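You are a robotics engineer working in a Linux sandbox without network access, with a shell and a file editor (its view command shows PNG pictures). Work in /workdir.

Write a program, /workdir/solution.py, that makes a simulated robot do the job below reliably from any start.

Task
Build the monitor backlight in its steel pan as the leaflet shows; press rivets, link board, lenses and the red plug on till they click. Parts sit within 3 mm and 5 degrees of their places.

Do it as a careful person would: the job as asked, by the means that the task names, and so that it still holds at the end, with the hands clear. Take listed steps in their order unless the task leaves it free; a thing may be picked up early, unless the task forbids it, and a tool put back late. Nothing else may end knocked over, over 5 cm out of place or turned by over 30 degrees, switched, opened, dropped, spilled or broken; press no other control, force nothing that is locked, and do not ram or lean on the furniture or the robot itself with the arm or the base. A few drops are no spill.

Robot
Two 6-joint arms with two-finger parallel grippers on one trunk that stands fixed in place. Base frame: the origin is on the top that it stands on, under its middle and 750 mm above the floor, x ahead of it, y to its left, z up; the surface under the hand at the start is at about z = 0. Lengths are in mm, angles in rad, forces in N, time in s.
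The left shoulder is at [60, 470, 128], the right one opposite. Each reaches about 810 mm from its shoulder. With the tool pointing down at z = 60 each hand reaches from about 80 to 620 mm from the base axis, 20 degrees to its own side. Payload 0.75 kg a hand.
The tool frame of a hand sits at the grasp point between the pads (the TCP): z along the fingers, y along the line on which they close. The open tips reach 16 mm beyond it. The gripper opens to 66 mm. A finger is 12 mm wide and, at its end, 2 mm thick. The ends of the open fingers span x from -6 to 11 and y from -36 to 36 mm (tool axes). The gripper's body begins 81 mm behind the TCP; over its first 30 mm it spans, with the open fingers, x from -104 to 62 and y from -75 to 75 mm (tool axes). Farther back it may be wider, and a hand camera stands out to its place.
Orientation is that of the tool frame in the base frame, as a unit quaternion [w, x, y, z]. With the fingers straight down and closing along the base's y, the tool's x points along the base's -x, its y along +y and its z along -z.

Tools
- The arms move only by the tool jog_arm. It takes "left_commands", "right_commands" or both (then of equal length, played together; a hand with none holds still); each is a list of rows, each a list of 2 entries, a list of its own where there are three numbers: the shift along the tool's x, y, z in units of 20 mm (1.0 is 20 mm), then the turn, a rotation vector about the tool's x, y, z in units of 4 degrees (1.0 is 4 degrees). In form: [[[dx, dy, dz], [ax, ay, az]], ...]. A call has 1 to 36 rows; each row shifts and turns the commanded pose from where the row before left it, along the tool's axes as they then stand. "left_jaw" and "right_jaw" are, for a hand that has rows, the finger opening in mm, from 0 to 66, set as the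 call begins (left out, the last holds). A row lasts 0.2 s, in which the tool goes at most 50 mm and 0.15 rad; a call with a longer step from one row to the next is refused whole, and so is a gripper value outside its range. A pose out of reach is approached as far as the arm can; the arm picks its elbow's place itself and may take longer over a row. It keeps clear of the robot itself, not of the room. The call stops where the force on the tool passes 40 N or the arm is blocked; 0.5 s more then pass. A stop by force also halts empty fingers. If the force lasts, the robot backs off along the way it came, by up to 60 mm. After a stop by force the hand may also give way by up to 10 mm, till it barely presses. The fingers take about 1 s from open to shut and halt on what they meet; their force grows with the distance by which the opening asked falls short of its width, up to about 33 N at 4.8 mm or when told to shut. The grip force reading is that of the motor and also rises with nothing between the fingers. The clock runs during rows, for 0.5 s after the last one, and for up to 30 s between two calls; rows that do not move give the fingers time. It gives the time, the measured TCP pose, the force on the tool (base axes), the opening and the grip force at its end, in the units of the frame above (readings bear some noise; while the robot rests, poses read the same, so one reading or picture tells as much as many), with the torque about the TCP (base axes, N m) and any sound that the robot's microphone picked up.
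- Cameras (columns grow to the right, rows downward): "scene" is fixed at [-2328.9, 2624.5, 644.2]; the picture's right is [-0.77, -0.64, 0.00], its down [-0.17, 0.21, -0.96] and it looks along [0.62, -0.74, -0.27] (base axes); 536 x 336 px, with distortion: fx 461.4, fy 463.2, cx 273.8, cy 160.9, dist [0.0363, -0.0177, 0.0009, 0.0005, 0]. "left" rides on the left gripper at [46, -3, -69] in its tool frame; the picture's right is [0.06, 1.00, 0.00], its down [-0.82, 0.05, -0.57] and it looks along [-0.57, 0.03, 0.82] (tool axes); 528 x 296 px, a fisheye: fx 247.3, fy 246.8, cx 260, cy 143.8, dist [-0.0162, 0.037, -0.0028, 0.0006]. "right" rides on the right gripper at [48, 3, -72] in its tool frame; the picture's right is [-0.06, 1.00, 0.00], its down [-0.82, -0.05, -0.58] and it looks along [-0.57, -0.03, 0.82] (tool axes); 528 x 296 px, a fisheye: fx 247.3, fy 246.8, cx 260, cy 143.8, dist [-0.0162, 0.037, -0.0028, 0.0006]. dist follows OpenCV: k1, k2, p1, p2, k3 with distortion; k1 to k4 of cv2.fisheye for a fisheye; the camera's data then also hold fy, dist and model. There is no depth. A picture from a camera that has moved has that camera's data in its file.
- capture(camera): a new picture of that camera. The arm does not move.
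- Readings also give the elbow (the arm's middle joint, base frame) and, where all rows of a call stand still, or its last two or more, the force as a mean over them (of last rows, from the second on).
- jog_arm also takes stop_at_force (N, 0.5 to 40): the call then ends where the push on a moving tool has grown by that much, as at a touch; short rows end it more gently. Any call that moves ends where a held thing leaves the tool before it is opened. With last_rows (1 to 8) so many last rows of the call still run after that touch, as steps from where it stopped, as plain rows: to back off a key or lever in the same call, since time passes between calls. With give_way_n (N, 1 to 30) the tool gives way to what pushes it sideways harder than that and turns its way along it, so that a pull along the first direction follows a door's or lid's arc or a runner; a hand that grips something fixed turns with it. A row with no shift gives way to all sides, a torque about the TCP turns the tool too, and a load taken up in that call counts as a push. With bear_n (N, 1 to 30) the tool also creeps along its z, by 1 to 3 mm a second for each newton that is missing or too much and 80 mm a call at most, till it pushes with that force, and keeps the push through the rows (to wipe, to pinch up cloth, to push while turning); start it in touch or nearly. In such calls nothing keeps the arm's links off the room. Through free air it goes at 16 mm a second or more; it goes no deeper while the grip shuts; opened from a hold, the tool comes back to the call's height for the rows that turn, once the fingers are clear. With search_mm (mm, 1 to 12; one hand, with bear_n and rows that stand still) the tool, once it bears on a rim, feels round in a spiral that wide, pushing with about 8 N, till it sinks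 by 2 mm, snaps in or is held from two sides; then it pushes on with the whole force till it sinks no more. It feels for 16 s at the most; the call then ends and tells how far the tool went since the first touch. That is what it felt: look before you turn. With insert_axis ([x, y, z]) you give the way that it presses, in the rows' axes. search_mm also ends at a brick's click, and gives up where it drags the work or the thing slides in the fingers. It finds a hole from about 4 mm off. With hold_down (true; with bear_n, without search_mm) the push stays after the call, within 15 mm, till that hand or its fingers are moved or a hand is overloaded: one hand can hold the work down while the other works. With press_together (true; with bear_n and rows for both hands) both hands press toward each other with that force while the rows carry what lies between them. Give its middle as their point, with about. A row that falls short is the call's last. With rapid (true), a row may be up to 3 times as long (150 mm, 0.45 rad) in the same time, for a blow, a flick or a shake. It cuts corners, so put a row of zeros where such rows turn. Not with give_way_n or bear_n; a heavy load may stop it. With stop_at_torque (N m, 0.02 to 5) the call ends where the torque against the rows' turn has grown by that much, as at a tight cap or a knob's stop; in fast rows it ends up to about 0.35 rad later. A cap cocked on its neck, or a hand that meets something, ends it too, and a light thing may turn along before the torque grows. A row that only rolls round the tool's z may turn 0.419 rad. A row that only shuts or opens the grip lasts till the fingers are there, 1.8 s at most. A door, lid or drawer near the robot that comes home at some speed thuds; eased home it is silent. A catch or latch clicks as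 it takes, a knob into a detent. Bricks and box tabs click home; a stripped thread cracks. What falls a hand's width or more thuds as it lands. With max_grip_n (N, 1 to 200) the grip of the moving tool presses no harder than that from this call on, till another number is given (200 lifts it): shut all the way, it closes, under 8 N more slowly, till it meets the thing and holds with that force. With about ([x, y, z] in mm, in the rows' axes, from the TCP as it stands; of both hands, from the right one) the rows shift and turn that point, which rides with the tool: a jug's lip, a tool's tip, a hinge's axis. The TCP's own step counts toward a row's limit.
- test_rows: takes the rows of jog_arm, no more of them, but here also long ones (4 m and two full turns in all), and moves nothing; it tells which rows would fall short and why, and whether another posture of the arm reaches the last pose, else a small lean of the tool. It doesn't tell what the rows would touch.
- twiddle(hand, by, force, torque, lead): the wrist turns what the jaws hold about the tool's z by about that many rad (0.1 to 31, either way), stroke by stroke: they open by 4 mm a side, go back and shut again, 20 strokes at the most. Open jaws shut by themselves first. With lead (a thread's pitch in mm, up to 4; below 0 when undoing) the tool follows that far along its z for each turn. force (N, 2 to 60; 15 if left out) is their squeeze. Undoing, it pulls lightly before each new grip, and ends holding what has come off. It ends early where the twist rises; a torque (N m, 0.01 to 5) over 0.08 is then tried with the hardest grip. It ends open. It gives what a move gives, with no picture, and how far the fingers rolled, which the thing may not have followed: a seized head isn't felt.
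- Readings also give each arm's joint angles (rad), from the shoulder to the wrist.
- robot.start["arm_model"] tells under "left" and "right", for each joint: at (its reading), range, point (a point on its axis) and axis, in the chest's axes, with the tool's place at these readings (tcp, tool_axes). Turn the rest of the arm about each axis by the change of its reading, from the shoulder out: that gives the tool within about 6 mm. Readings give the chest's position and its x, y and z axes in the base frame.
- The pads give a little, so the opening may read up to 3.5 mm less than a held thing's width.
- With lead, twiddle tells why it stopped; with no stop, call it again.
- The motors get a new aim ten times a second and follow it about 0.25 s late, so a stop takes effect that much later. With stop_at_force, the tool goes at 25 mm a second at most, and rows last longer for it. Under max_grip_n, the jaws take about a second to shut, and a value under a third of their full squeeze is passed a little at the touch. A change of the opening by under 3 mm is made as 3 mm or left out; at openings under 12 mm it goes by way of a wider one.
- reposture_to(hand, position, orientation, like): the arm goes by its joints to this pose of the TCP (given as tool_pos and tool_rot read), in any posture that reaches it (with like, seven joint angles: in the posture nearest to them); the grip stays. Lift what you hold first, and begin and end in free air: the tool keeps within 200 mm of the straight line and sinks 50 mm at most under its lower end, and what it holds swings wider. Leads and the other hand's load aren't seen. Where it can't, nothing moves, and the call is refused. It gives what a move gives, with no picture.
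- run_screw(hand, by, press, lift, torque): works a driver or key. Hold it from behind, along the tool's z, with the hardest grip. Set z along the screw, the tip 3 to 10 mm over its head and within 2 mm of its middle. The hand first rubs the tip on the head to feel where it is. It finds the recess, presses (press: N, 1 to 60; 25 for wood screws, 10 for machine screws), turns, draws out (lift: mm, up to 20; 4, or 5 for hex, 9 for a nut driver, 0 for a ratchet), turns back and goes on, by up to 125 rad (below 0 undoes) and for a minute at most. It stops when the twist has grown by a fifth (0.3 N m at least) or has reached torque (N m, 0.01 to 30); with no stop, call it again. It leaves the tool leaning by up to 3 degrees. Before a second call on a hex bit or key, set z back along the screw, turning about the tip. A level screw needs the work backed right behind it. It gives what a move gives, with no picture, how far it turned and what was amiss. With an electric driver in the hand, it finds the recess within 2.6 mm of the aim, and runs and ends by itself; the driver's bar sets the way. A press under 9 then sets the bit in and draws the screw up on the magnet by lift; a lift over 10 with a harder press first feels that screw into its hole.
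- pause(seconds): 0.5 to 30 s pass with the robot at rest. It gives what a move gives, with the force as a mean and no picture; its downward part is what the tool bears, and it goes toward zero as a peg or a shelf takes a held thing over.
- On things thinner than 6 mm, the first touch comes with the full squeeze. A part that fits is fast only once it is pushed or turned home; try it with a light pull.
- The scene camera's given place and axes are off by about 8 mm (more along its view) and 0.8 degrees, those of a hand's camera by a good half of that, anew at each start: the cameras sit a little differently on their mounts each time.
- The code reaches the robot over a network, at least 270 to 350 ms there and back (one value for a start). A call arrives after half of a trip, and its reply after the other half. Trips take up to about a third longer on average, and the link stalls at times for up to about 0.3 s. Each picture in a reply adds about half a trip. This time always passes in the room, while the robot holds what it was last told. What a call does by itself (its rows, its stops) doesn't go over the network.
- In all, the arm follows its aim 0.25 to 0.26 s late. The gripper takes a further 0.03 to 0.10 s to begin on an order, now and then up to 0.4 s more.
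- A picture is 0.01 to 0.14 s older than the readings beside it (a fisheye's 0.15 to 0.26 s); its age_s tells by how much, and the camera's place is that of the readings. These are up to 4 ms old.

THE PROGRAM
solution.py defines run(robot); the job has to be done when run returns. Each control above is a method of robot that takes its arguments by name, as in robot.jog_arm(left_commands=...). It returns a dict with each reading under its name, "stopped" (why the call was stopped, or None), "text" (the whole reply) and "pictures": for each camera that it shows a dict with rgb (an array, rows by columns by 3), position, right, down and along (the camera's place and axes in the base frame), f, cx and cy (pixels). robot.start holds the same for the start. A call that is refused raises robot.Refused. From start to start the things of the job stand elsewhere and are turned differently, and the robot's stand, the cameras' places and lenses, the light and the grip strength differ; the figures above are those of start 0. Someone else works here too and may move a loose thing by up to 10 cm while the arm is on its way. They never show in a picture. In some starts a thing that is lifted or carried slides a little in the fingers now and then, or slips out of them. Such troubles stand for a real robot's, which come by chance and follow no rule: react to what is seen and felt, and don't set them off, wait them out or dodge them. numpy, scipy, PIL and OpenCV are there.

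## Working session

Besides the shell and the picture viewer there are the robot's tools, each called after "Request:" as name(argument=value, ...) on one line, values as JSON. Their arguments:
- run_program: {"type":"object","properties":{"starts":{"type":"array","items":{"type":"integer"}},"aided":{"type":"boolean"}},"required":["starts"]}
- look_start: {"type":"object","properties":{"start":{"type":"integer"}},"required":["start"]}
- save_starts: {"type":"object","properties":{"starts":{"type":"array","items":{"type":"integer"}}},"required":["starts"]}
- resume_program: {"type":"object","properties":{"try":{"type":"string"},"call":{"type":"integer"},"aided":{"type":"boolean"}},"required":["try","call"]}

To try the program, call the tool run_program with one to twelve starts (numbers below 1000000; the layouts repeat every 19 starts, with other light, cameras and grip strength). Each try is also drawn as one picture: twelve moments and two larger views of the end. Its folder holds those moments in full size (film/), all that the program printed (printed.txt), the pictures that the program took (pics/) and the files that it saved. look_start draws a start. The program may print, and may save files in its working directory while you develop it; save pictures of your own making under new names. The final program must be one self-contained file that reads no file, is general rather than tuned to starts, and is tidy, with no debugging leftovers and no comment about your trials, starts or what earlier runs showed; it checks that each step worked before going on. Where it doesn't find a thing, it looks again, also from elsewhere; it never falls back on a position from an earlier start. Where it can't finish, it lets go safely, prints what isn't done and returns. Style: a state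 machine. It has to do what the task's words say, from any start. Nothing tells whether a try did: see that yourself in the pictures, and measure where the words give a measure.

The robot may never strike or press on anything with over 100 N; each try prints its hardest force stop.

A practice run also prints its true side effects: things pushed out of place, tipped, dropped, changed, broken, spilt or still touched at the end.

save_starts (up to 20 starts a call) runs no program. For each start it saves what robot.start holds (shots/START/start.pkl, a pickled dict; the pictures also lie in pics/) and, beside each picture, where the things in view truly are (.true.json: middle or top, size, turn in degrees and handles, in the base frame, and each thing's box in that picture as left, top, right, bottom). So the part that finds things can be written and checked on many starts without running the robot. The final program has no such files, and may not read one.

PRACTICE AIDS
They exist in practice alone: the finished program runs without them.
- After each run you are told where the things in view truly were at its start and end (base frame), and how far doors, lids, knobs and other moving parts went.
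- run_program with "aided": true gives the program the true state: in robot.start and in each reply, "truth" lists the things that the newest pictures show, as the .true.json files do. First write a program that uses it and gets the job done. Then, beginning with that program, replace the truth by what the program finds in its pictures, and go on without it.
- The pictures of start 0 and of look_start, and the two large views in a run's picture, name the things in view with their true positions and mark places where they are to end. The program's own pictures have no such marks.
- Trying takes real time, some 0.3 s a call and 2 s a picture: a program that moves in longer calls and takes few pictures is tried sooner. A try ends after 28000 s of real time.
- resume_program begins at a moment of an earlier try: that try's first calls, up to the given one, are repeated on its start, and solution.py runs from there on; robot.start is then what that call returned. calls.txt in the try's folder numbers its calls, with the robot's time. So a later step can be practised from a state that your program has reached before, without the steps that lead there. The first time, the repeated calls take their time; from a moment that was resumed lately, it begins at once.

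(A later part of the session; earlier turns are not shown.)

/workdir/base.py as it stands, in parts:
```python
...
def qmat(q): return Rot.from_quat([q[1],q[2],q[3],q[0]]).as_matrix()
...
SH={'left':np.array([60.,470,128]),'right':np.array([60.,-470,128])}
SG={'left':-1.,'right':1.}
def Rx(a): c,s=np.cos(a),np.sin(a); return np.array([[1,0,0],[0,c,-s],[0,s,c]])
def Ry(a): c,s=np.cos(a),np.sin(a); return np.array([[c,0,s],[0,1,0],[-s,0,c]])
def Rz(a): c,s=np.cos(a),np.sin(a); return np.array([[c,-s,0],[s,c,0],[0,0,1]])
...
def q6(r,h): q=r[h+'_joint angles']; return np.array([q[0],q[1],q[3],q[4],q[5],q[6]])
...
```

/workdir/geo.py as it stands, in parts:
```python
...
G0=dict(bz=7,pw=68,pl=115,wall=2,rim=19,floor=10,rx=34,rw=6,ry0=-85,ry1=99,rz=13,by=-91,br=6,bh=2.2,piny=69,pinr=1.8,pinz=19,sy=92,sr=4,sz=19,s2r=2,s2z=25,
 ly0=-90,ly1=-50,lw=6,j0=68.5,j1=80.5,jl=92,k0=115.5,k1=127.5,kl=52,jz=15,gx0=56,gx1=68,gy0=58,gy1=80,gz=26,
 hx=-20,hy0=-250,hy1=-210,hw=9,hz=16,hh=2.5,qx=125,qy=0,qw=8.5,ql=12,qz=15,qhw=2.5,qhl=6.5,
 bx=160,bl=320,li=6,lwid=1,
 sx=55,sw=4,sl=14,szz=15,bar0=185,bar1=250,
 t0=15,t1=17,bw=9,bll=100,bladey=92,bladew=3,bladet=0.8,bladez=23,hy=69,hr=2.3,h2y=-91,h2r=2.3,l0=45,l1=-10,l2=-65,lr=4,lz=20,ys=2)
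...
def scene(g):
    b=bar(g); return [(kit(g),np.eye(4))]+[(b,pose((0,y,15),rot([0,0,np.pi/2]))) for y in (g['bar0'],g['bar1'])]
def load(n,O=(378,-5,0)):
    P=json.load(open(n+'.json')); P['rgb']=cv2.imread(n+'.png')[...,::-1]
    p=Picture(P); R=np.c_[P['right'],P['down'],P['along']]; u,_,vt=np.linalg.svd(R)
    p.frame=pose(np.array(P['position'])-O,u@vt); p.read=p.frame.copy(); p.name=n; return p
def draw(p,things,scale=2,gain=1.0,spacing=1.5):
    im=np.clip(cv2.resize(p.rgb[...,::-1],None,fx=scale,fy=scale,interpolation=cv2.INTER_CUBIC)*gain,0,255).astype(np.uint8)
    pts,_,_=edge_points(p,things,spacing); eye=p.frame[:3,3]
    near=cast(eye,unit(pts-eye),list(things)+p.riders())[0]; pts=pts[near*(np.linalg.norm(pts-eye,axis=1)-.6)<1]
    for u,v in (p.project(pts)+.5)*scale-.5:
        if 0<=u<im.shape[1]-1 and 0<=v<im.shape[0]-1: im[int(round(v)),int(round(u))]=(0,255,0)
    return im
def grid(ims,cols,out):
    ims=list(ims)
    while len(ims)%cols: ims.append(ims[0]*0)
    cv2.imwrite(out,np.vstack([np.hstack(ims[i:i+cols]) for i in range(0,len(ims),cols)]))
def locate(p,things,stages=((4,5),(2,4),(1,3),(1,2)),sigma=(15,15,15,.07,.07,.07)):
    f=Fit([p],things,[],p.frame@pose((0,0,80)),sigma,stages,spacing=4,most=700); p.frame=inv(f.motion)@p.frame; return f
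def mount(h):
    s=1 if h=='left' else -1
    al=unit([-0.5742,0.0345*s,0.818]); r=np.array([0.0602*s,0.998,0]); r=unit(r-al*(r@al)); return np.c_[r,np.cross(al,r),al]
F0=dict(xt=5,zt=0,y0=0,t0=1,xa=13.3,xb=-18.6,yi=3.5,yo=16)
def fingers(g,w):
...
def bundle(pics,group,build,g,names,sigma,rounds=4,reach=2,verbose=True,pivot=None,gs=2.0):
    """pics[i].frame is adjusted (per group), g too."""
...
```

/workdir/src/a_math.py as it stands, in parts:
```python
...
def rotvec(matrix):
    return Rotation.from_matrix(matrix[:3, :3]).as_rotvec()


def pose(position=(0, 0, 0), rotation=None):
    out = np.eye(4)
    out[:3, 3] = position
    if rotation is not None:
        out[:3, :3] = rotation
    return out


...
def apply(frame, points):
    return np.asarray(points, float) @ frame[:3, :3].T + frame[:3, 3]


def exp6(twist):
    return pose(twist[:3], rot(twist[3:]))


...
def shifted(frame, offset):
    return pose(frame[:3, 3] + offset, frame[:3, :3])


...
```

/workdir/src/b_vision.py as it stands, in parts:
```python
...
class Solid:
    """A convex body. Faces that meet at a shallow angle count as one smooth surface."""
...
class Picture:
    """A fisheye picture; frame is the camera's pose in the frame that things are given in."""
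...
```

View /workdir/v/a.png

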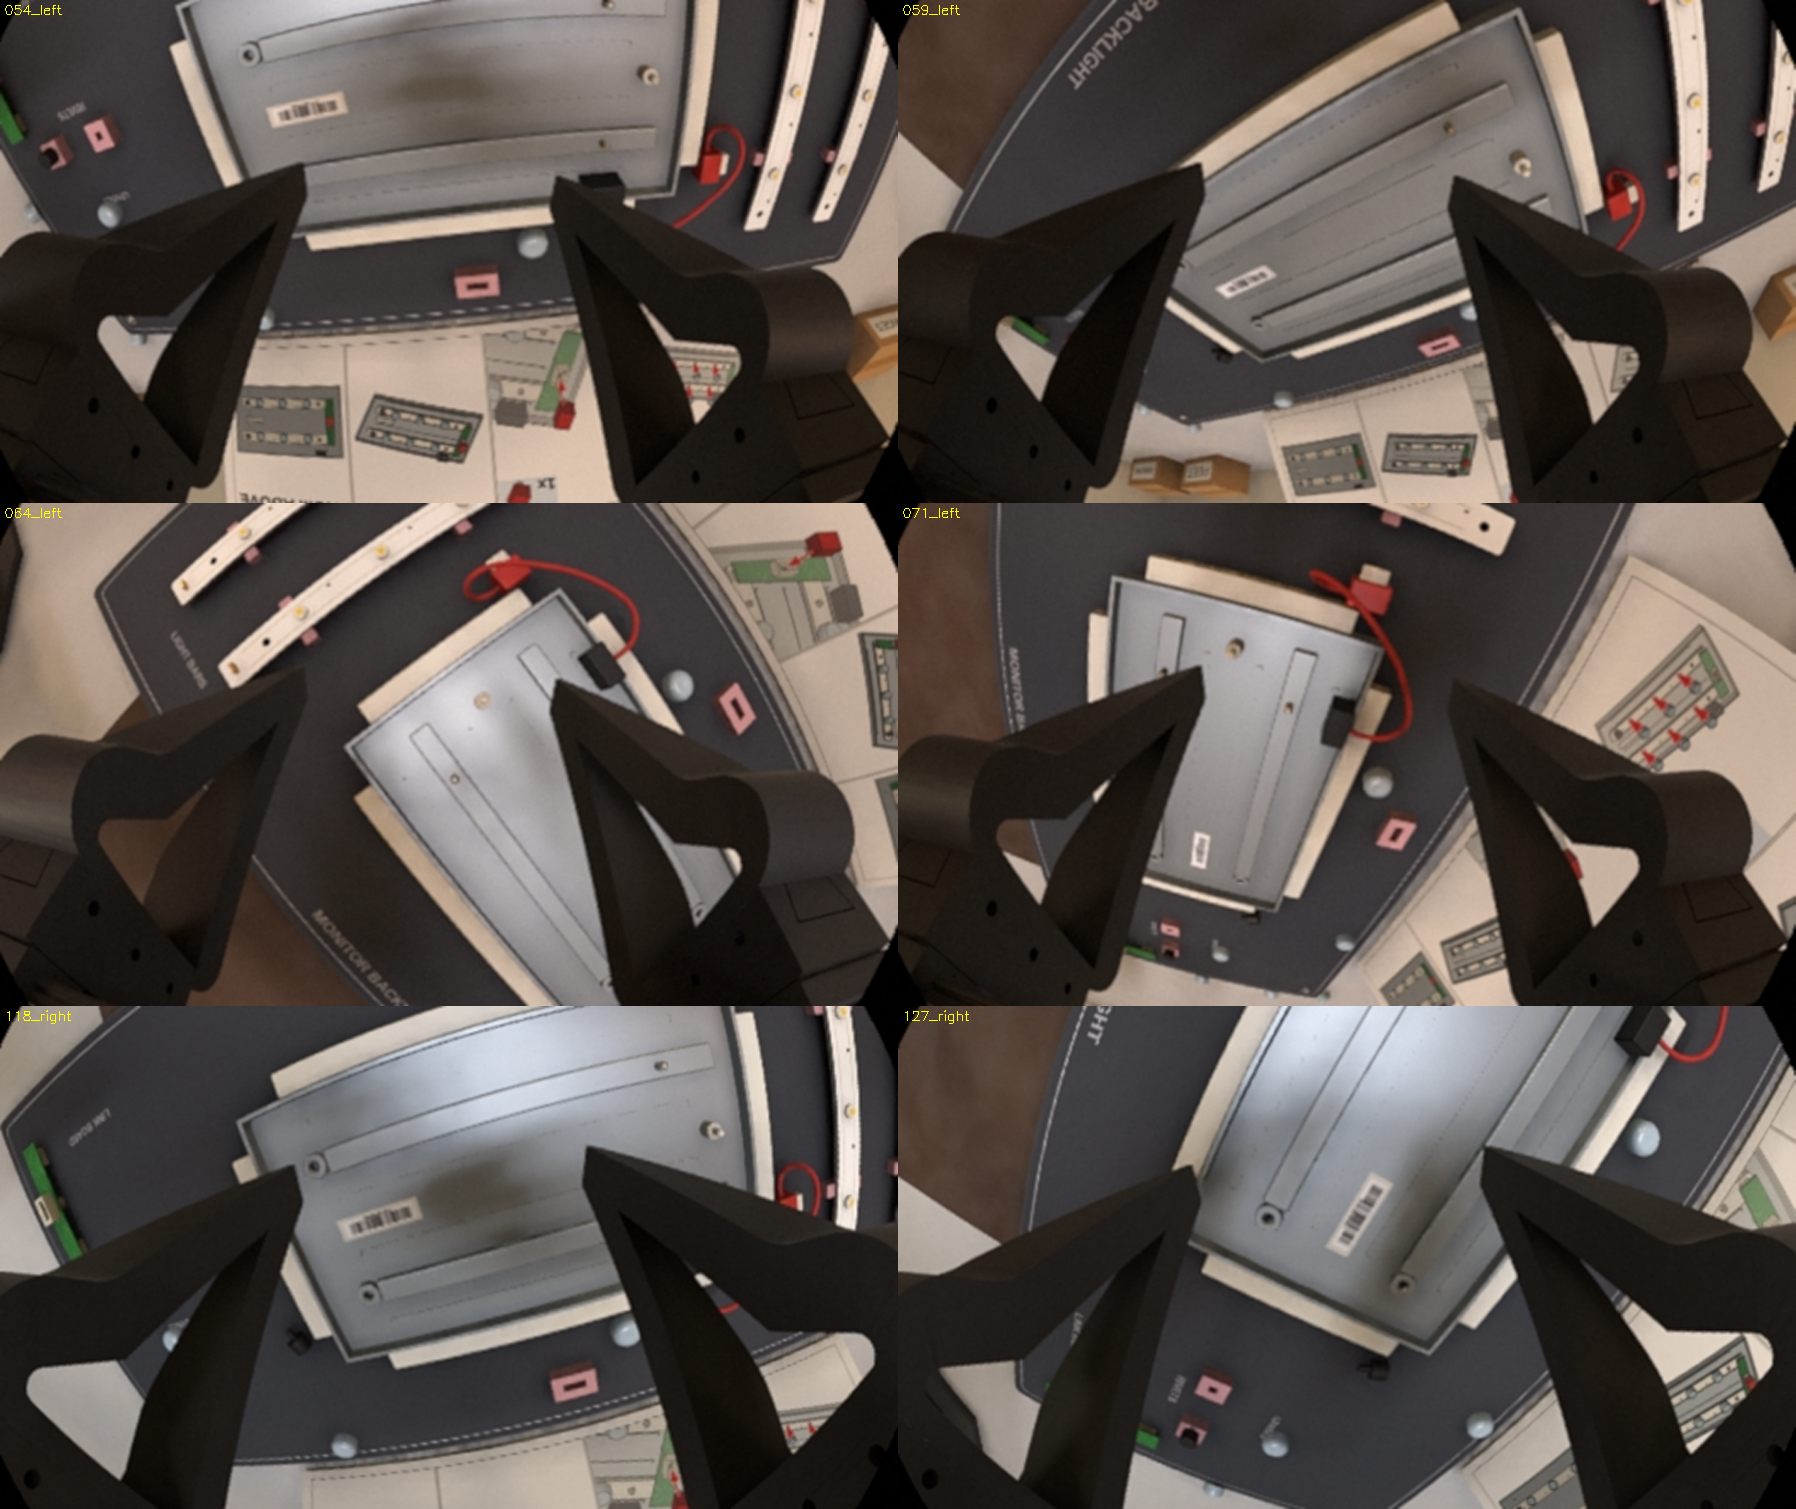

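```bash
cd /workdir && cat > lay.py <<'E'
import json,glob,sys
def things(s):
    out={}
    for f in sorted(glob.glob(f'/workdir/shots/{s}/pics/*.true.json')):
        t=json.load(open(f)); t=t.get('things',t)
        for x in t: out[(x['name'],tuple(x.get('centre',x.get('top',[0]))))]=x
    return list(out.values())
if __name__=='__main__':
  for s in range(19):
    T=things(s); O=[x for x in T if 'pan' in x['name']][0]['centre']
    def f(x): c=x['centre']; return f"({c[0]-O[0]:.0f},{c[1]-O[1]:.0f}"+(f",z{c[2]:.0f}" if c[2]<11 or c[2]>15.5 else '')+')'
    print(s,[int(v) for v in O[:2]],'L',''.join(f(x)+(f"t{x['tilt']}" if x['tilt']>2 else '') for x in T if 'lens' in x['name']),
      '\n    R',' '.join(f(x)+f"y{x['yaw']:.0f}t{x['tilt']}" for x in T if 'rivet' in x['name']),'K',' '.join(f(x)+f"y{x['yaw']:.0f}t{x['tilt']}" for x in T if 'link' in x['name']),'P',' '.join(f(x)+f"y{x['yaw']:.0f}t{x['tilt']}" for x in T if 'plug' in x['name']),'B',' '.join(f(x)+f"y{x['yaw']:.0f}" for x in T if 'bar' in x['name'] and (abs(x['yaw'])>0 or x['tilt']>0 or x['centre'][0]!=O[0])))
E
python3 lay.py
```

```text
0 [378, -5] L (96,34)(33,-232)(17,-326,z9)t38(140,-154)(103,-326,z9)t36(166,-310,z9)t39 
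    R (50,-141)y-64t91 (-20,-250,z17)y-90t0 K (-82,-280)y90t0 P (52,140)y-62t90 B 
1 [328, 45] L (-42,-170)(101,-258)(34,-329,z5)(129,74)(128,-308)(6,-289) 
    R (79,-184)y-56t91 (-16,-339,z6)y-92t91 K (-90,-225)y0t0 P (53,142)y153t90 B 
2 [328, 45] L (-45,-152)(9,-258)(43,-267)(142,-210)(101,-275)(150,-280) 
    R (2,-163)y18t91 (-47,-375,z6)y-146t91 K (-82,-292)y-73t0 P (93,137)y131t86 B 
3 [278, -5] L (-12,-157)(154,-329,z5)(132,-287)(27,-153)(146,-231)(30,-237) 
    R (131,84)y-54t91 (-42,-378,z6)y86t91 K (-88,-283)y163t0 P (-6,59,z16)y6t90 B 
4 [328, 45] L (99,-75)(49,-314)(123,-314)(101,46)(10,-289)(72,-277) 
    R (99,-107)y-22t91 (-113,-352,z6)y-143t91 K (-90,-225)y0t0 P (53,142)y-121t90 B 
5 [278, -5] L (132,-177)(166,-231,z9)t42(41,-310)(109,-69)(117,-325,z9)t39(150,-283) 
    R (12,-157)y-2t91 (-52,-212)y-43t91 K (-83,-347,z8)y92t0 P (131,114)y-1t90 B 
6 [328, 45] L (104,-85)(170,-325,z5)(1,-224)(140,-128)(6,-312)(105,-314) 
    R (123,-201)y-80t91 (-55,-220)y25t91 K (-67,-307)y-34t0 P (125,76)y-30t90 B 
7 [328, 45] L (101,-136)(23,-327,z9)t33(94,-297)(89,142)(134,-222)(17,-260) 
    R (148,-144)y36t91 (-88,-328,z6)y170t91 K (-90,-225)y0t0 P (101,14)y9t90 B 
8 [278, 45] L (94,-13)(125,-327,z9)t31(165,-299,z9)t41(143,-52)(135,-252)(27,-290) 
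    R (107,-77)y-27t91 (-15,-276)y-77t91 K (-46,-220)y-93t0 P (51,142)y-10t90 B 
9 [378, 45] L (65,-277)(65,-318)(144,-134)(25,-225)(138,-226) 
    R (-77,-202)y-72t91 K (-58,-352)y25t6 P (107,30)y-75t90 B 
10 [328, 45] L (139,-89)(0,-304)(29,-227)(21,-266)(38,-329,z5) 
    R (139,-198)y47t91 (-86,-231)y-33t91 K (-112,-329)y-149t52 P (50,142)y-6t90 B 
11 [328, -5] L (126,-178)(51,-303)(126,-280)(63,-206)(169,-322,z5)(15,-268) 
    R (109,48)y-59t91 (-57,-256)y14t91 K (-97,-331)y135t58 P (55,139)y105t90 B 
12 [328, 45] L (13,-183)(68,-262)(143,-233)(-34,-170)(13,-234)(26,-287) 
    R (110,-181)y-39t91 (-57,-201)y42t91 K (-18,-362,z8)y-140t109 P (139,-14)y81t90 B 
13 [328, 45] L (100,6)(67,-258)(71,-312)(-17,-180)(139,-290)(13,-268) 
    R (99,-108)y-3t91 (-71,-339,z6)y88t91 K (-57,-250)y-173t0 P (49,140)y10t90 B 
14 [328, 45] L (98,4)(188,-232,z5)t180(88,-237)(40,-188)(107,-298)(11,-310) 
    R (33,-141)y-67t91 (-48,-223)y90t91 K (-84,-329)y-32t52 P (-6,59,z16)y12t90 B 
15 [328, 45] L (140,102)(158,-263)(16,-346,z5)t180(-8,-173)(23,-228)(169,-325,z5) 
    R (-71,-276)y-12t91 K (-21,-329)y-3t6 P (95,-27)y-39t87 B 
16 [328, 45] L (127,39)(37,-326,z9)t42(154,-286)(93,24)(71,-284)(139,-252) 
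    R (-7,-395,z6)y-44t91 K (-71,-213)y-155t0 P (115,76)y26t90 B 
17 [378, 45] L (142,-127)(34,-326,z9)t39(121,-318)(106,-133)(154,-282)(10,-270) 
    R (141,-36)y24t91 (-40,-302)y-25t91 K (-90,-225)y0t0 P (-2,53,z16)y-74t90 B 
18 [328, 45] L (134,45)(106,-326,z9)t35(151,-312)(-5,140)(106,-253)(153,-275) 
    R (127,-30)y-61t91 (-37,-228)y-33t91 K (-39,-311)y-1t0 P (112,77)y-49t90 B 
```

```bash
cd /workdir && cat > t4.py <<'E'
from geo import *
F1=pickle.load(open('fing.pkl','rb'))[0]
pics=[];group=[]
for gi,(run,h) in enumerate([('005_start0','left'),('005_start0','right'),('005_start12','left'),('005_start12','right')]):
    fs=sorted(glob.glob(f'runs/{run}/pics/*{h}.png'))[1:5]; ps=[]
    for f,w in zip(fs,(66,45,25,12.1)):
        p=load(f[:-4]); p.key=w; p.frame=pose((48,0,-88),mount(h)); ps.append(p)
    p=ps[0]; res=[]; t=time.time()
    for d in ((0,0,-10),(0,0,0),(0,0,10),(6,0,0),(-6,0,0),(0,6,0),(0,-6,0)):
        p.frame=pose((48,0,-88),mount(h))@pose(d)
        f=locate(p,[(fingers(F1,66),np.eye(4))],sigma=(6,6,6,.003,.003,.003),stages=((6,5),(3,5),(2,4),(1,3),(1,2)))
        res.append((f.support,p.frame))
    print([(round(s,2),fr[:3,3].round(1).tolist()) for s,fr in res],time.time()-t)
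    best=max(res,key=lambda r:r[0])
    for p in ps: p.frame=best[1]; pics.append(p); group.append(gi)
g=bundle(pics,group,lambda g,p:[(fingers(g,p.key),np.eye(4))],F1,list(F0),(5,5,5,.008,.008,.008),5,3)
for p in pics[::4]: print(p.frame[:3,3],rotvec(mount(p.name.split('_')[-1]).T@p.frame[:3,:3])/DEG)
pickle.dump((g,[p.frame for p in pics[::4]]),open('fing2.pkl','wb'))
grid([draw(p,[([Solid(s.points,'finger') for s in fingers(g,p.key)],np.eye(4))],1.7,2.0) for p in (pics[0],pics[3],pics[4],pics[6])],2,'v/a.png')
E
python3 t4.py
```

```text
[(0.71, [48.8, 0.4, -97.7]), (0.71, [48.8, 0.4, -97.7]), (0.52, [42.3, 0.5, -78.2]), (0.71, [48.8, 0.4, -97.7]), (0.5, [45.7, -2.7, -87.2]), (0.71, [48.8, 0.4, -97.7]), (0.71, [48.8, 0.4, -97.7])] 0.21222662925720215
[(0.23, [49.4, -2.2, -78.1]), (0.73, [38.5, 3.2, -85.5]), (0.73, [38.5, 3.2, -85.5]), (0.73, [38.5, 3.2, -85.5]), (0.16, [41.8, -9.0, -77.8]), (0.73, [38.5, 3.2, -85.5]), (0.24, [48.1, -1.2, -75.0])] 0.22085094451904297
[(0.68, [47.2, -5.0, -88.3]), (0.67, [47.2, -5.0, -88.3]), (0.68, [47.2, -5.0, -88.2]), (0.48, [44.9, -1.9, -80.6]), (0.68, [47.2, -5.0, -88.3]), (0.67, [47.2, -5.0, -88.3]), (0.53, [45.7, -2.9, -83.4])] 0.21737003326416016
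[(0.67, [51.2, -1.9, -90.0]), (0.68, [51.2, -1.9, -90.0]), (0.67, [51.2, -2.0, -89.9]), (0.38, [49.8, -1.1, -82.5]), (0.67, [51.2, -1.9, -90.0]), (0.66, [51.2, -1.9, -90.0]), (0.67, [51.2, -1.9, -90.0])] 0.21474599838256836
rms 0.159 wsum 9582 misfit 9.3
rms 0.154 wsum 9749 misfit 8.97
rms 0.154 wsum 9770 misfit 8.91
rms 0.155 wsum 9749 misfit 8.96
rms 0.155 wsum 9750 misfit 8.91
xt=4.95(0.03) zt=-0.06(0.11) y0=-0.06(0.01) t0=1.64(0.06) xa=12.53(0.13) xb=-19.55(0.12) yi=3.93(0.02) yo=19.37(0.07)
[ 48.72   0.54 -97.38] [0.28 0.05 0.08]
[ 38.61   3.38 -85.29] [-0.16 -0.28  0.38]
[ 47.23  -4.99 -88.07] [0.11 0.14 0.03]
[ 51.01  -1.46 -89.9 ] [ 0.74 -0.43  0.39]
```

View /workdir/v/a.png

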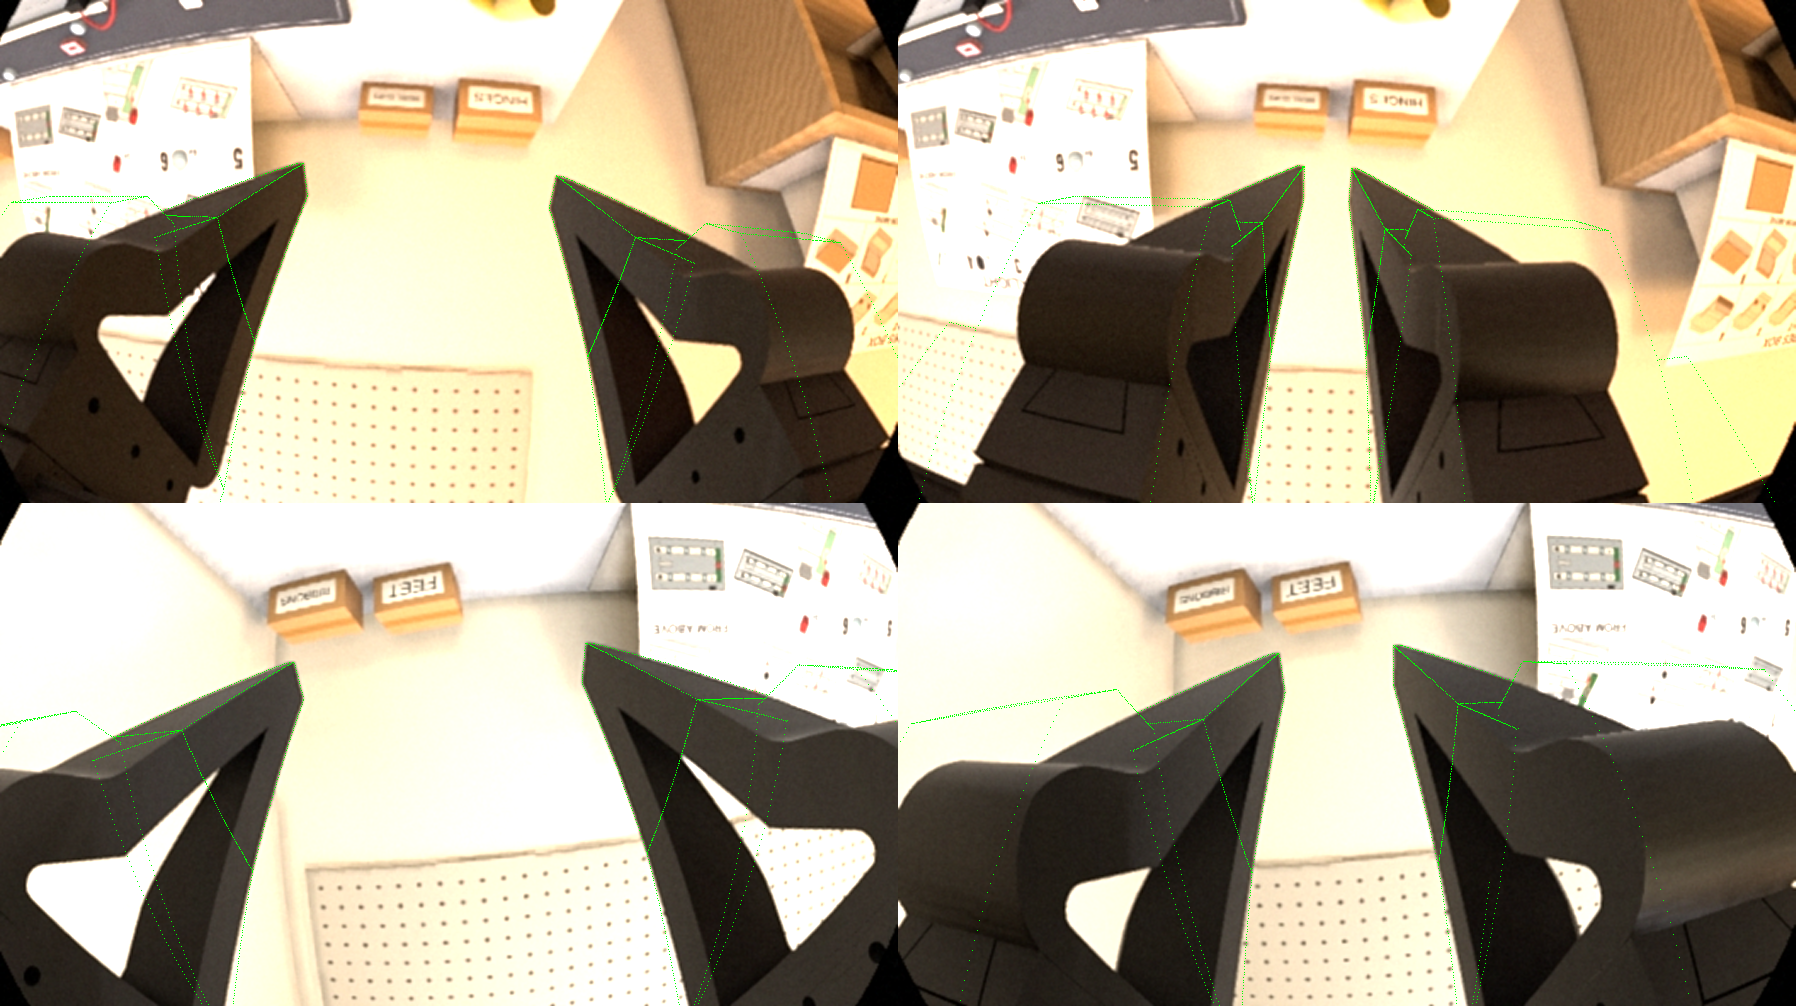

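```bash
cd /workdir && cp fing2.pkl fing.pkl
cat > t5.py <<'E'
from geo import *
import base
F1,HE=pickle.load(open('fing.pkl','rb'))
pics=[]
for ri,(run,O) in enumerate((('005_start0',(378,-5,0)),('005_start12',(328,45,0)))):
    L=pickle.load(open(f'runs/{run}/log.pkl','rb')); last=None
    for i,(k,h,pp,R,r) in enumerate(L):
        if k=='jog': last=r; cmd=(pp,R); continue
        H=HE[2*ri+(h=='right')]
        T=pose(np.array(last[h+'_tool_pos'])-O,base.qmat(last[h+'_tool_rot']))@pose((0,0,16))
        if T[2,3]>150: continue
        p=Picture(r['pictures'][h]); p.frame=T@H; p.T=T; p.H=H; p.h=h; p.run=run; p.O=np.array(O); p.q=base.q6(last,h); p.cmd=cmd; p.name=f'{run}_{i}'
        p.own=[(fingers(F1,last[h+'_grip_width']),inv(H))]
        pics.append(p)
S=scene(G0); t=time.time()
for p in pics:
    f0=p.frame.copy(); best=None
    for w in ((0,0,0),(3,0,0),(-3,0,0),(0,3,0),(0,-3,0)):
        piv=f0@pose((0,0,-100)); p.frame=piv@exp6(np.r_[0,0,0,np.array(w)*DEG])@inv(piv)@f0
        f=locate(p,S,stages=((6,5),(4,4),(2,4),(1,3),(1,2)))
        if best is None or f.support>best[0]: best=(f.support,p.frame,f.count)
        if f.support>0.5: break
    p.support,p.frame,p.count=best
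    E=p.frame@inv(p.H); p.err=np.r_[E[:3,3]-p.T[:3,3],rotvec(E[:3,:3]@p.T[:3,:3].T)/DEG]
print(time.time()-t,len(pics))
for run in ('005_start0','005_start12'):
  for h in ('left','right'):
    ps=[p for p in pics if p.run==run and p.h==h]
    print(run,h,np.array([p.support for p in ps])); e=np.array([p.err for p in ps if p.support>.35]); print(e.mean(0),e.std(0))
pickle.dump(pics,open('kitpics.pkl','wb'))
E
python3 t5.py
```

```text
10.564669847488403 103
005_start0 left [0.68 0.68 0.72 0.76 0.77 0.63 0.83 0.8  0.75 0.78 0.62 0.8  0.88 0.74 0.75 0.74 0.6  0.62 0.72 0.85 0.81 0.74 0.84 0.73 0.72 0.68]
[-0.65  1.99  0.31 -0.19  0.46 -2.32] [2.43 2.25 1.32 0.62 0.73 0.23]
005_start0 right [0.76 0.78 0.75 0.71 0.58 0.72 0.85 0.72 0.65 0.76 0.69 0.71 0.77 0.53 0.77 0.84 0.81 0.5  0.73 0.67 0.76 0.8  0.67 0.65 0.68 0.78]
[-0.19 -0.31  0.58 -0.86 -1.93 -3.42] [2.04 3.16 3.04 0.91 1.21 0.73]
005_start12 left [0.7  0.7  0.66 0.76 0.78 0.67 0.83 0.79 0.85 0.75 0.65 0.81 0.77 0.73 0.7  0.58 0.67 0.71 0.59 0.71 0.68 0.7  0.81 0.77 0.8  0.77]
[-2.41 -1.17  0.78 -1.25 -0.52 -2.61] [2.46 3.45 0.85 0.52 0.68 0.29]
005_start12 right [0.78 0.86 0.82 0.84 0.79 0.79 0.81 0.86 0.9  0.76 0.64 0.79 0.8  0.74 0.89 0.81 0.79 0.76 0.83 0.88 0.9  0.87 0.78 0.87 0.73]
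[-5.35  7.88 -0.97  1.23 -2.81 -0.25] [1.94 4.28 3.11 0.74 0.7  0.46]
```

```bash
cd /workdir && cat > t6.py <<'E'
from geo import *
pics=pickle.load(open('kitpics.pkl','rb'))
names=[k for k in G0 if k not in ('bz','pw','pl','bx','bl')]
t=time.time()
g=bundle(pics,list(range(len(pics))),lambda g,p:scene(g),G0,names,(5,5,5,.03,.03,.03),5,2,gs=0.7)
print(time.time()-t)
pickle.dump((g,pics),open('kit1.pkl','wb'))
ps=sorted(pics,key=lambda p:p.frame[2,3])
grid([draw(p,scene(g),3.4,1.2)[:640] for p in (ps[0],ps[3])],1,'v/a.png')
E
python3 t6.py
```

```text
rms 0.169 wsum 145275 misfit 13.61
rms 0.153 wsum 160876 misfit 11.99
rms 0.152 wsum 163087 misfit 11.81
rms 0.151 wsum 163460 misfit 11.79
rms 0.152 wsum 163822 misfit 11.81
wall=2.15(0.01) rim=18.33(0.02) floor=10.52(0.03) rx=33.99(0.01) rw=5.54(0.01) ry0=-85.57(0.07) ry1=99.43(0.04) rz=13.81(0.03) by=-88.56(0.05) br=5.54(0.03) bh=1.77(0.05) piny=69.80(0.05) pinr=1.71(0.03) pinz=21.33(0.12) sy=91.91(0.04) sr=3.91(0.03) sz=18.21(0.09) s2r=1.62(0.04) s2z=23.84(0.14) ly0=-89.91(0.05) ly1=-50.02(0.05) lw=5.65(0.02) j0=68.89(0.01) j1=80.66(0.01) jl=91.88(0.03) k0=115.91(0.02) k1=127.56(0.01) kl=50.91(0.03) jz=15.58(0.03) gx0=54.20(0.03) gx1=65.63(0.05) gy0=59.32(0.04) gy1=80.57(0.05) gz=25.59(0.07) hx=-19.93(0.05) hy0=-249.98(0.08) hy1=-211.24(0.08) hw=8.81(0.03) hz=15.70(0.08) hh=2.44(0.06) qx=122.11(0.05) qy=-0.04(0.04) qw=9.02(0.03) ql=12.81(0.04) qz=15.67(0.06) qhw=2.66(0.04) qhl=6.46(0.07) li=6.63(0.02) lwid=0.89(0.02) sx=55.26(0.09) sw=5.53(0.09) sl=15.05(0.04) szz=14.85(0.09) bar0=184.88(0.02) bar1=249.91(0.04) t0=15.87(0.05) t1=18.41(0.04) bw=9.35(0.01) bll=100.15(0.05) bladey=91.87(0.05) bladew=2.93(0.09) bladet=0.92(0.05) bladez=23.17(0.15) hy=69.92(0.08) hr=1.84(0.05) h2y=-88.03(0.09) h2r=1.90(0.06) l0=45.97(0.06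) l1=-9.44(0.09) l2=-64.95(0.13) lr=3.88(0.04) lz=21.71(0.06) ys=1.87(0.05)
61.88884902000427
```

View /workdir/v/a.png

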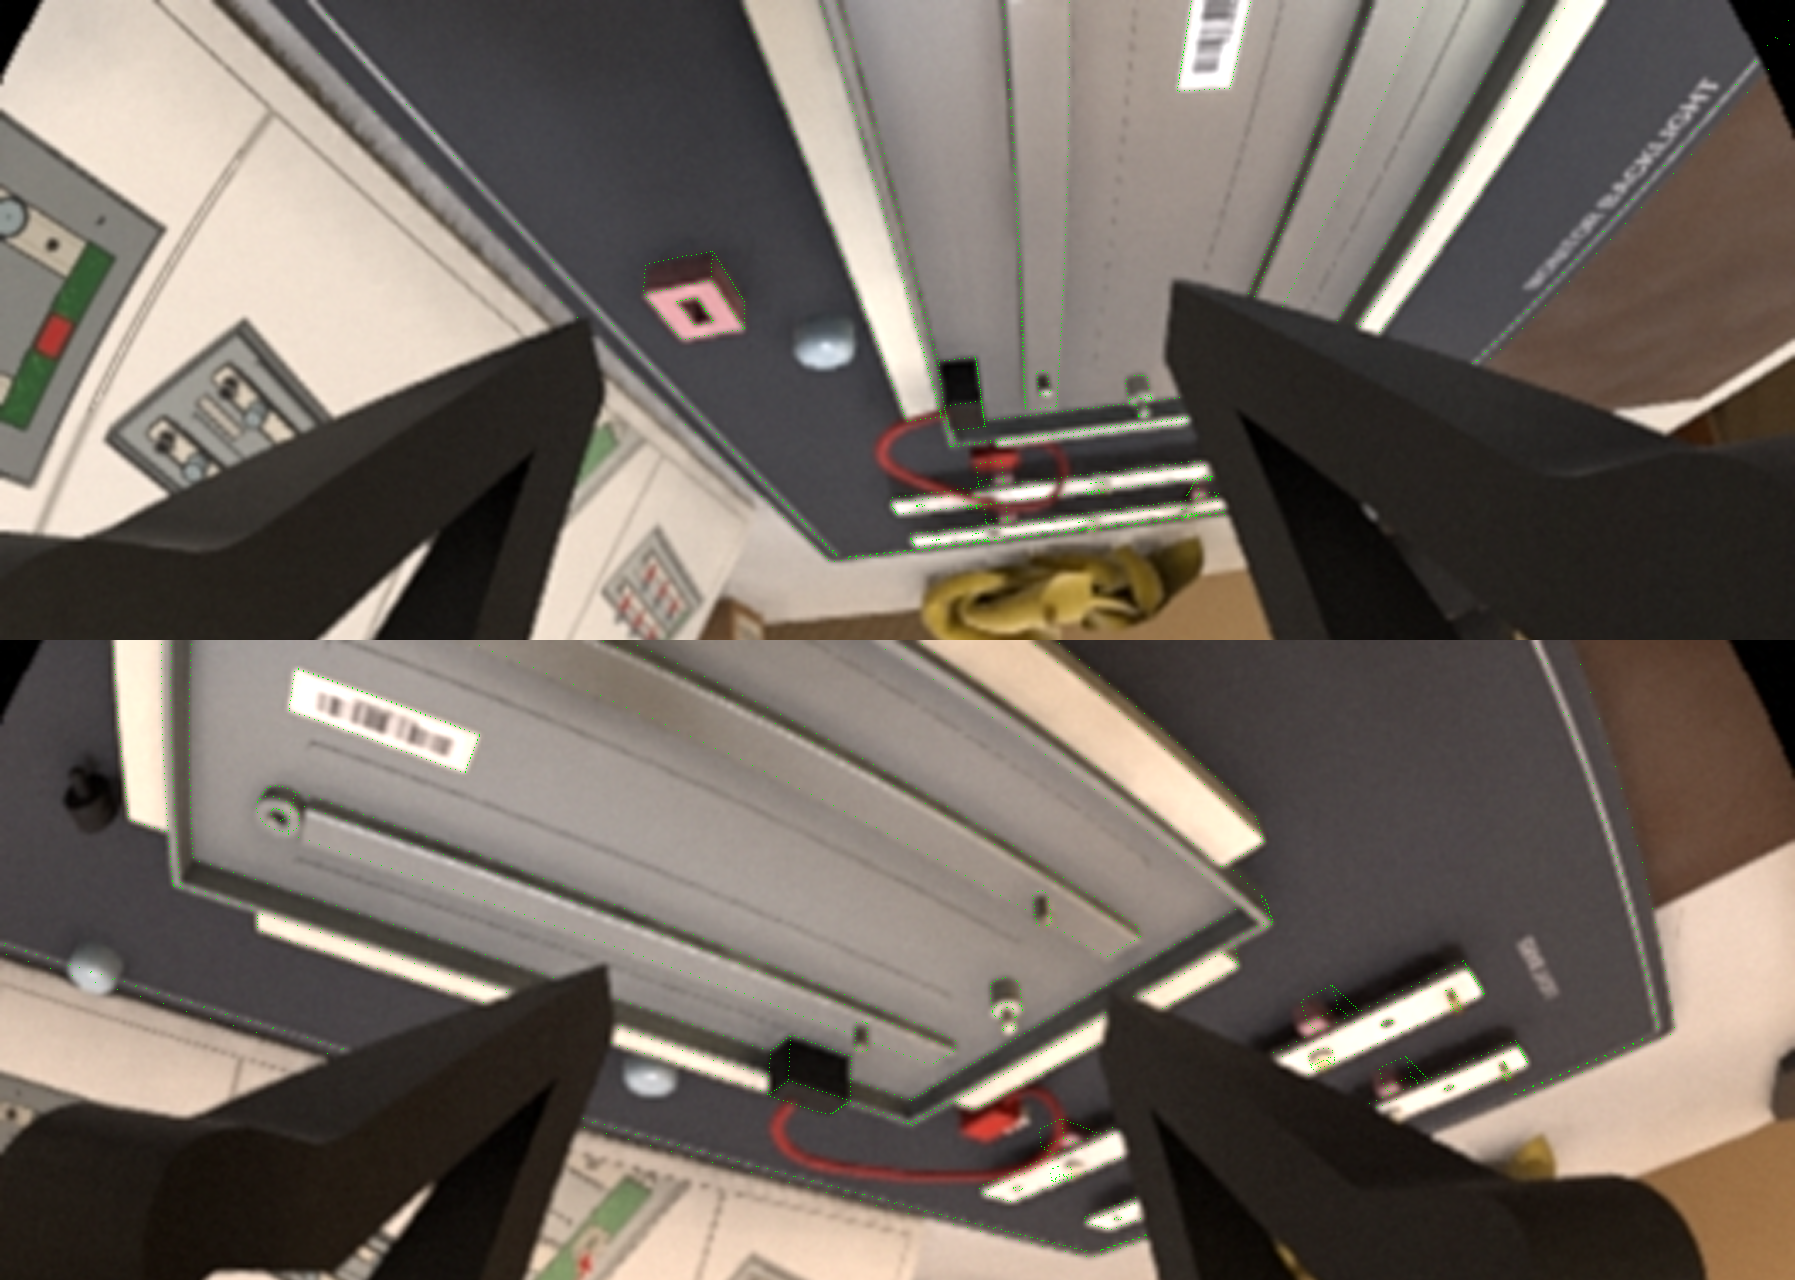

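```bash
cd /workdir && cat > t7.py <<'E'
from geo import *
import base
from scipy.optimize import least_squares
g,pics=pickle.load(open('kit1.pkl','rb'))
def chain(h,q):
    """joint axes and points, tip pose"""
    s=base.SG[h]; ax=[];pt=[]
    R=np.eye(3); p=base.SH[h].copy()
    ax.append(s*EZ); pt.append(p); R=base.Rz(s*q[0])
    ax.append(R[:,1]); pt.append(p); R=R@base.Ry(q[1]); p=p+R@[59.55,0,300]
    ax.append(R[:,1]); pt.append(p); R=R@base.Ry(q[2]-np.pi/2); p=p+R@[300,0,0]
    ax.append(s*R[:,0]); pt.append(p); R=R@base.Rx(s*q[3])
    ax.append(R[:,1]); pt.append(p); R=R@base.Ry(q[4])
    ax.append(s*R[:,0]); pt.append(p); R=R@base.Rx(s*q[5])
    return np.array(ax),np.array(pt),pose(p+R@[215.7,0,0],R@base.TOOL)
def torque(h,q):
    ax,pt,T=chain(h,q)
    ms=[(0.8,pt[1]*.3+pt[2]*.7,2),(0.8,(pt[2]+pt[3])/2,3),(1.0,apply(T,(-10,0,-130)),6)]
    return np.array([sum(m*9.81e-3*np.cross(c-pt[j],-EZ)@ax[j] for m,c,n in ms if j<n) for j in range(6)])
if __name__=='__main__':
 for run in ('005_start0','005_start12'):
  for h in ('left','right'):
    ps=[p for p in pics if p.run==run and p.h==h]
    A=[];b=[];tq=[]
    for p in ps:
        ax,pt,T=chain(h,p.q); Tr=shifted(p.T,p.O); E=shifted(p.frame@inv(p.H),p.O)
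        J=np.r_[np.cross(ax,T[:3,3]-pt).T,ax.T]
        e=np.r_[E[:3,3]-Tr[:3,3],rotvec(E[:3,:3]@Tr[:3,:3].T)]
        lever=T[:3,3]-base.SH[h]
        B=np.block([[np.eye(3),np.cross(np.eye(3),lever).T],[np.zeros((3,3)),np.eye(3)]])
        Hh=np.kron(np.eye(2),T[:3,:3]); t=torque(h,p.q); tq.append(t)
        A.append(dict(j=J,B=B,H=Hh,c=J*t,s=J*np.tanh(t/0.05))); b.append(e); p.J=J
    W=np.array([1,1,1,250,250,250.])
    for use in ('j','jBH','jBHc','jBHcs'):
        M=np.vstack([np.hstack([a[k] for k in use])*W[:,None] for a in A]); y=np.hstack([e*W for e in b])
        sg=np.hstack([dict(j=[.04]*6,B=[3]*3+[.01]*3,H=[1]*3+[.005]*3,c=[.02]*6,s=[.01]*6)[k] for k in use])
        x=np.linalg.solve(M.T@M/.25+np.diag(1/sg**2),M.T@y/.25); r=(y-M@x).reshape(-1,6)/W*[1,1,1,1/DEG,1/DEG,1/DEG]
        print(run,h,use,'res',r.std(0))
        if use in ('jBHcs',):
            for k,v in zip(use,x.reshape(-1,6)): print('    ',k,v*(np.array([1,1,1,1/DEG,1/DEG,1/DEG]) if k in 'BH' else 1/DEG))
    print('   tq',np.mean(tq,0),np.std(tq,0))
E
python3 t7.py
```

```text
005_start0 left j res [2.27 2.04 1.02 0.27 0.34 0.1 ]
005_start0 left jBH res [0.15 0.17 0.15 0.07 0.07 0.07]
005_start0 left jBHc res [0.16 0.18 0.16 0.05 0.06 0.07]
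005_start0 left jBHcs res [0.16 0.18 0.15 0.05 0.06 0.07]
     j [-0.17 -0.01  0.07  0.56  0.21 -2.6 ]
     B [ 1.12  0.2  -0.59  0.14 -0.14  0.01]
     H [ 3.52  0.2  -1.04  0.17 -0.44  0.04]
     c [ 0.   -0.    0.   -0.12 -0.22  0.04]
     s [ 0.   -0.    0.    0.   -0.    0.22]
   tq [ 0.    9.18  4.05  0.02 -0.   -0.  ] [0.   0.85 0.15 0.15 0.13 0.  ]
005_start0 right j res [1.59 2.8  2.27 0.47 0.55 0.36]
005_start0 right jBH res [0.59 1.28 2.04 0.33 0.51 0.34]
005_start0 right jBHc res [0.6  1.3  2.03 0.32 0.5  0.34]
005_start0 right jBHcs res [0.61 1.31 2.03 0.31 0.5  0.35]
     j [ 0.72  1.41  0.22 -2.49 -0.73  4.74]
     B [-0.87  1.05  3.6   1.31 -0.74  0.05]
     H [ 3.44  0.28  1.02 -0.11 -0.42  0.07]
     c [ 0.    0.01 -0.01  1.22 -0.39 -0.12]
     s [ 0.    0.09  0.01 -0.1   0.06 -0.58]
   tq [ 0.    8.51  4.02 -0.01  0.03  0.  ] [0.   1.16 0.13 0.16 0.08 0.  ]
005_start12 left j res [2.04 3.6  0.91 0.3  0.32 0.1 ]
005_start12 left jBH res [0.47 3.1  0.42 0.09 0.07 0.07]
005_start12 left jBHc res [0.55 3.06 0.33 0.09 0.08 0.08]
005_start12 left jBHcs res [0.6  3.01 0.34 0.09 0.1  0.07]
     j [-0.02  0.43 -1.17  0.16 -0.82 -2.78]
     B [-3.58  1.33 -0.89 -0.19 -0.03  0.  ]
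     H [ 2.91  0.57 -1.5   0.1  -0.43  0.04]
     c [ 0.   -0.02  0.26  0.72 -0.01  0.03]
     s [ 0.    0.03 -0.07 -0.09 -0.15  0.13]
   tq [ 0.    7.69  3.93 -0.03 -0.02  0.  ] [0.   0.98 0.2  0.14 0.13 0.  ]
005_start12 right j res [2.18 4.17 2.76 0.64 0.81 0.25]
005_start12 right jBH res [1.82 4.11 2.5  0.62 0.78 0.2 ]
005_start12 right jBHc res [2.12 4.13 2.33 0.56 0.63 0.2 ]
005_start12 right jBHcs res [2.15 4.12 2.33 0.56 0.62 0.19]
     j [ 1.34 -2.28  1.42 -3.17 -1.98  1.52]
     B [ -4.45   3.31 -16.71   0.6   -0.24   0.08]
     H [ 2.81  0.41 -4.56  0.05  0.07  0.02]
     c [ 0.    0.14 -0.33 -4.83 -1.46 -0.44]
     s [ 0.   -0.14  0.09  0.22  0.12  0.3 ]
   tq [ 0.    7.96  3.86 -0.28 -0.1   0.01] [0.   1.35 0.17 0.07 0.16 0.03]
```

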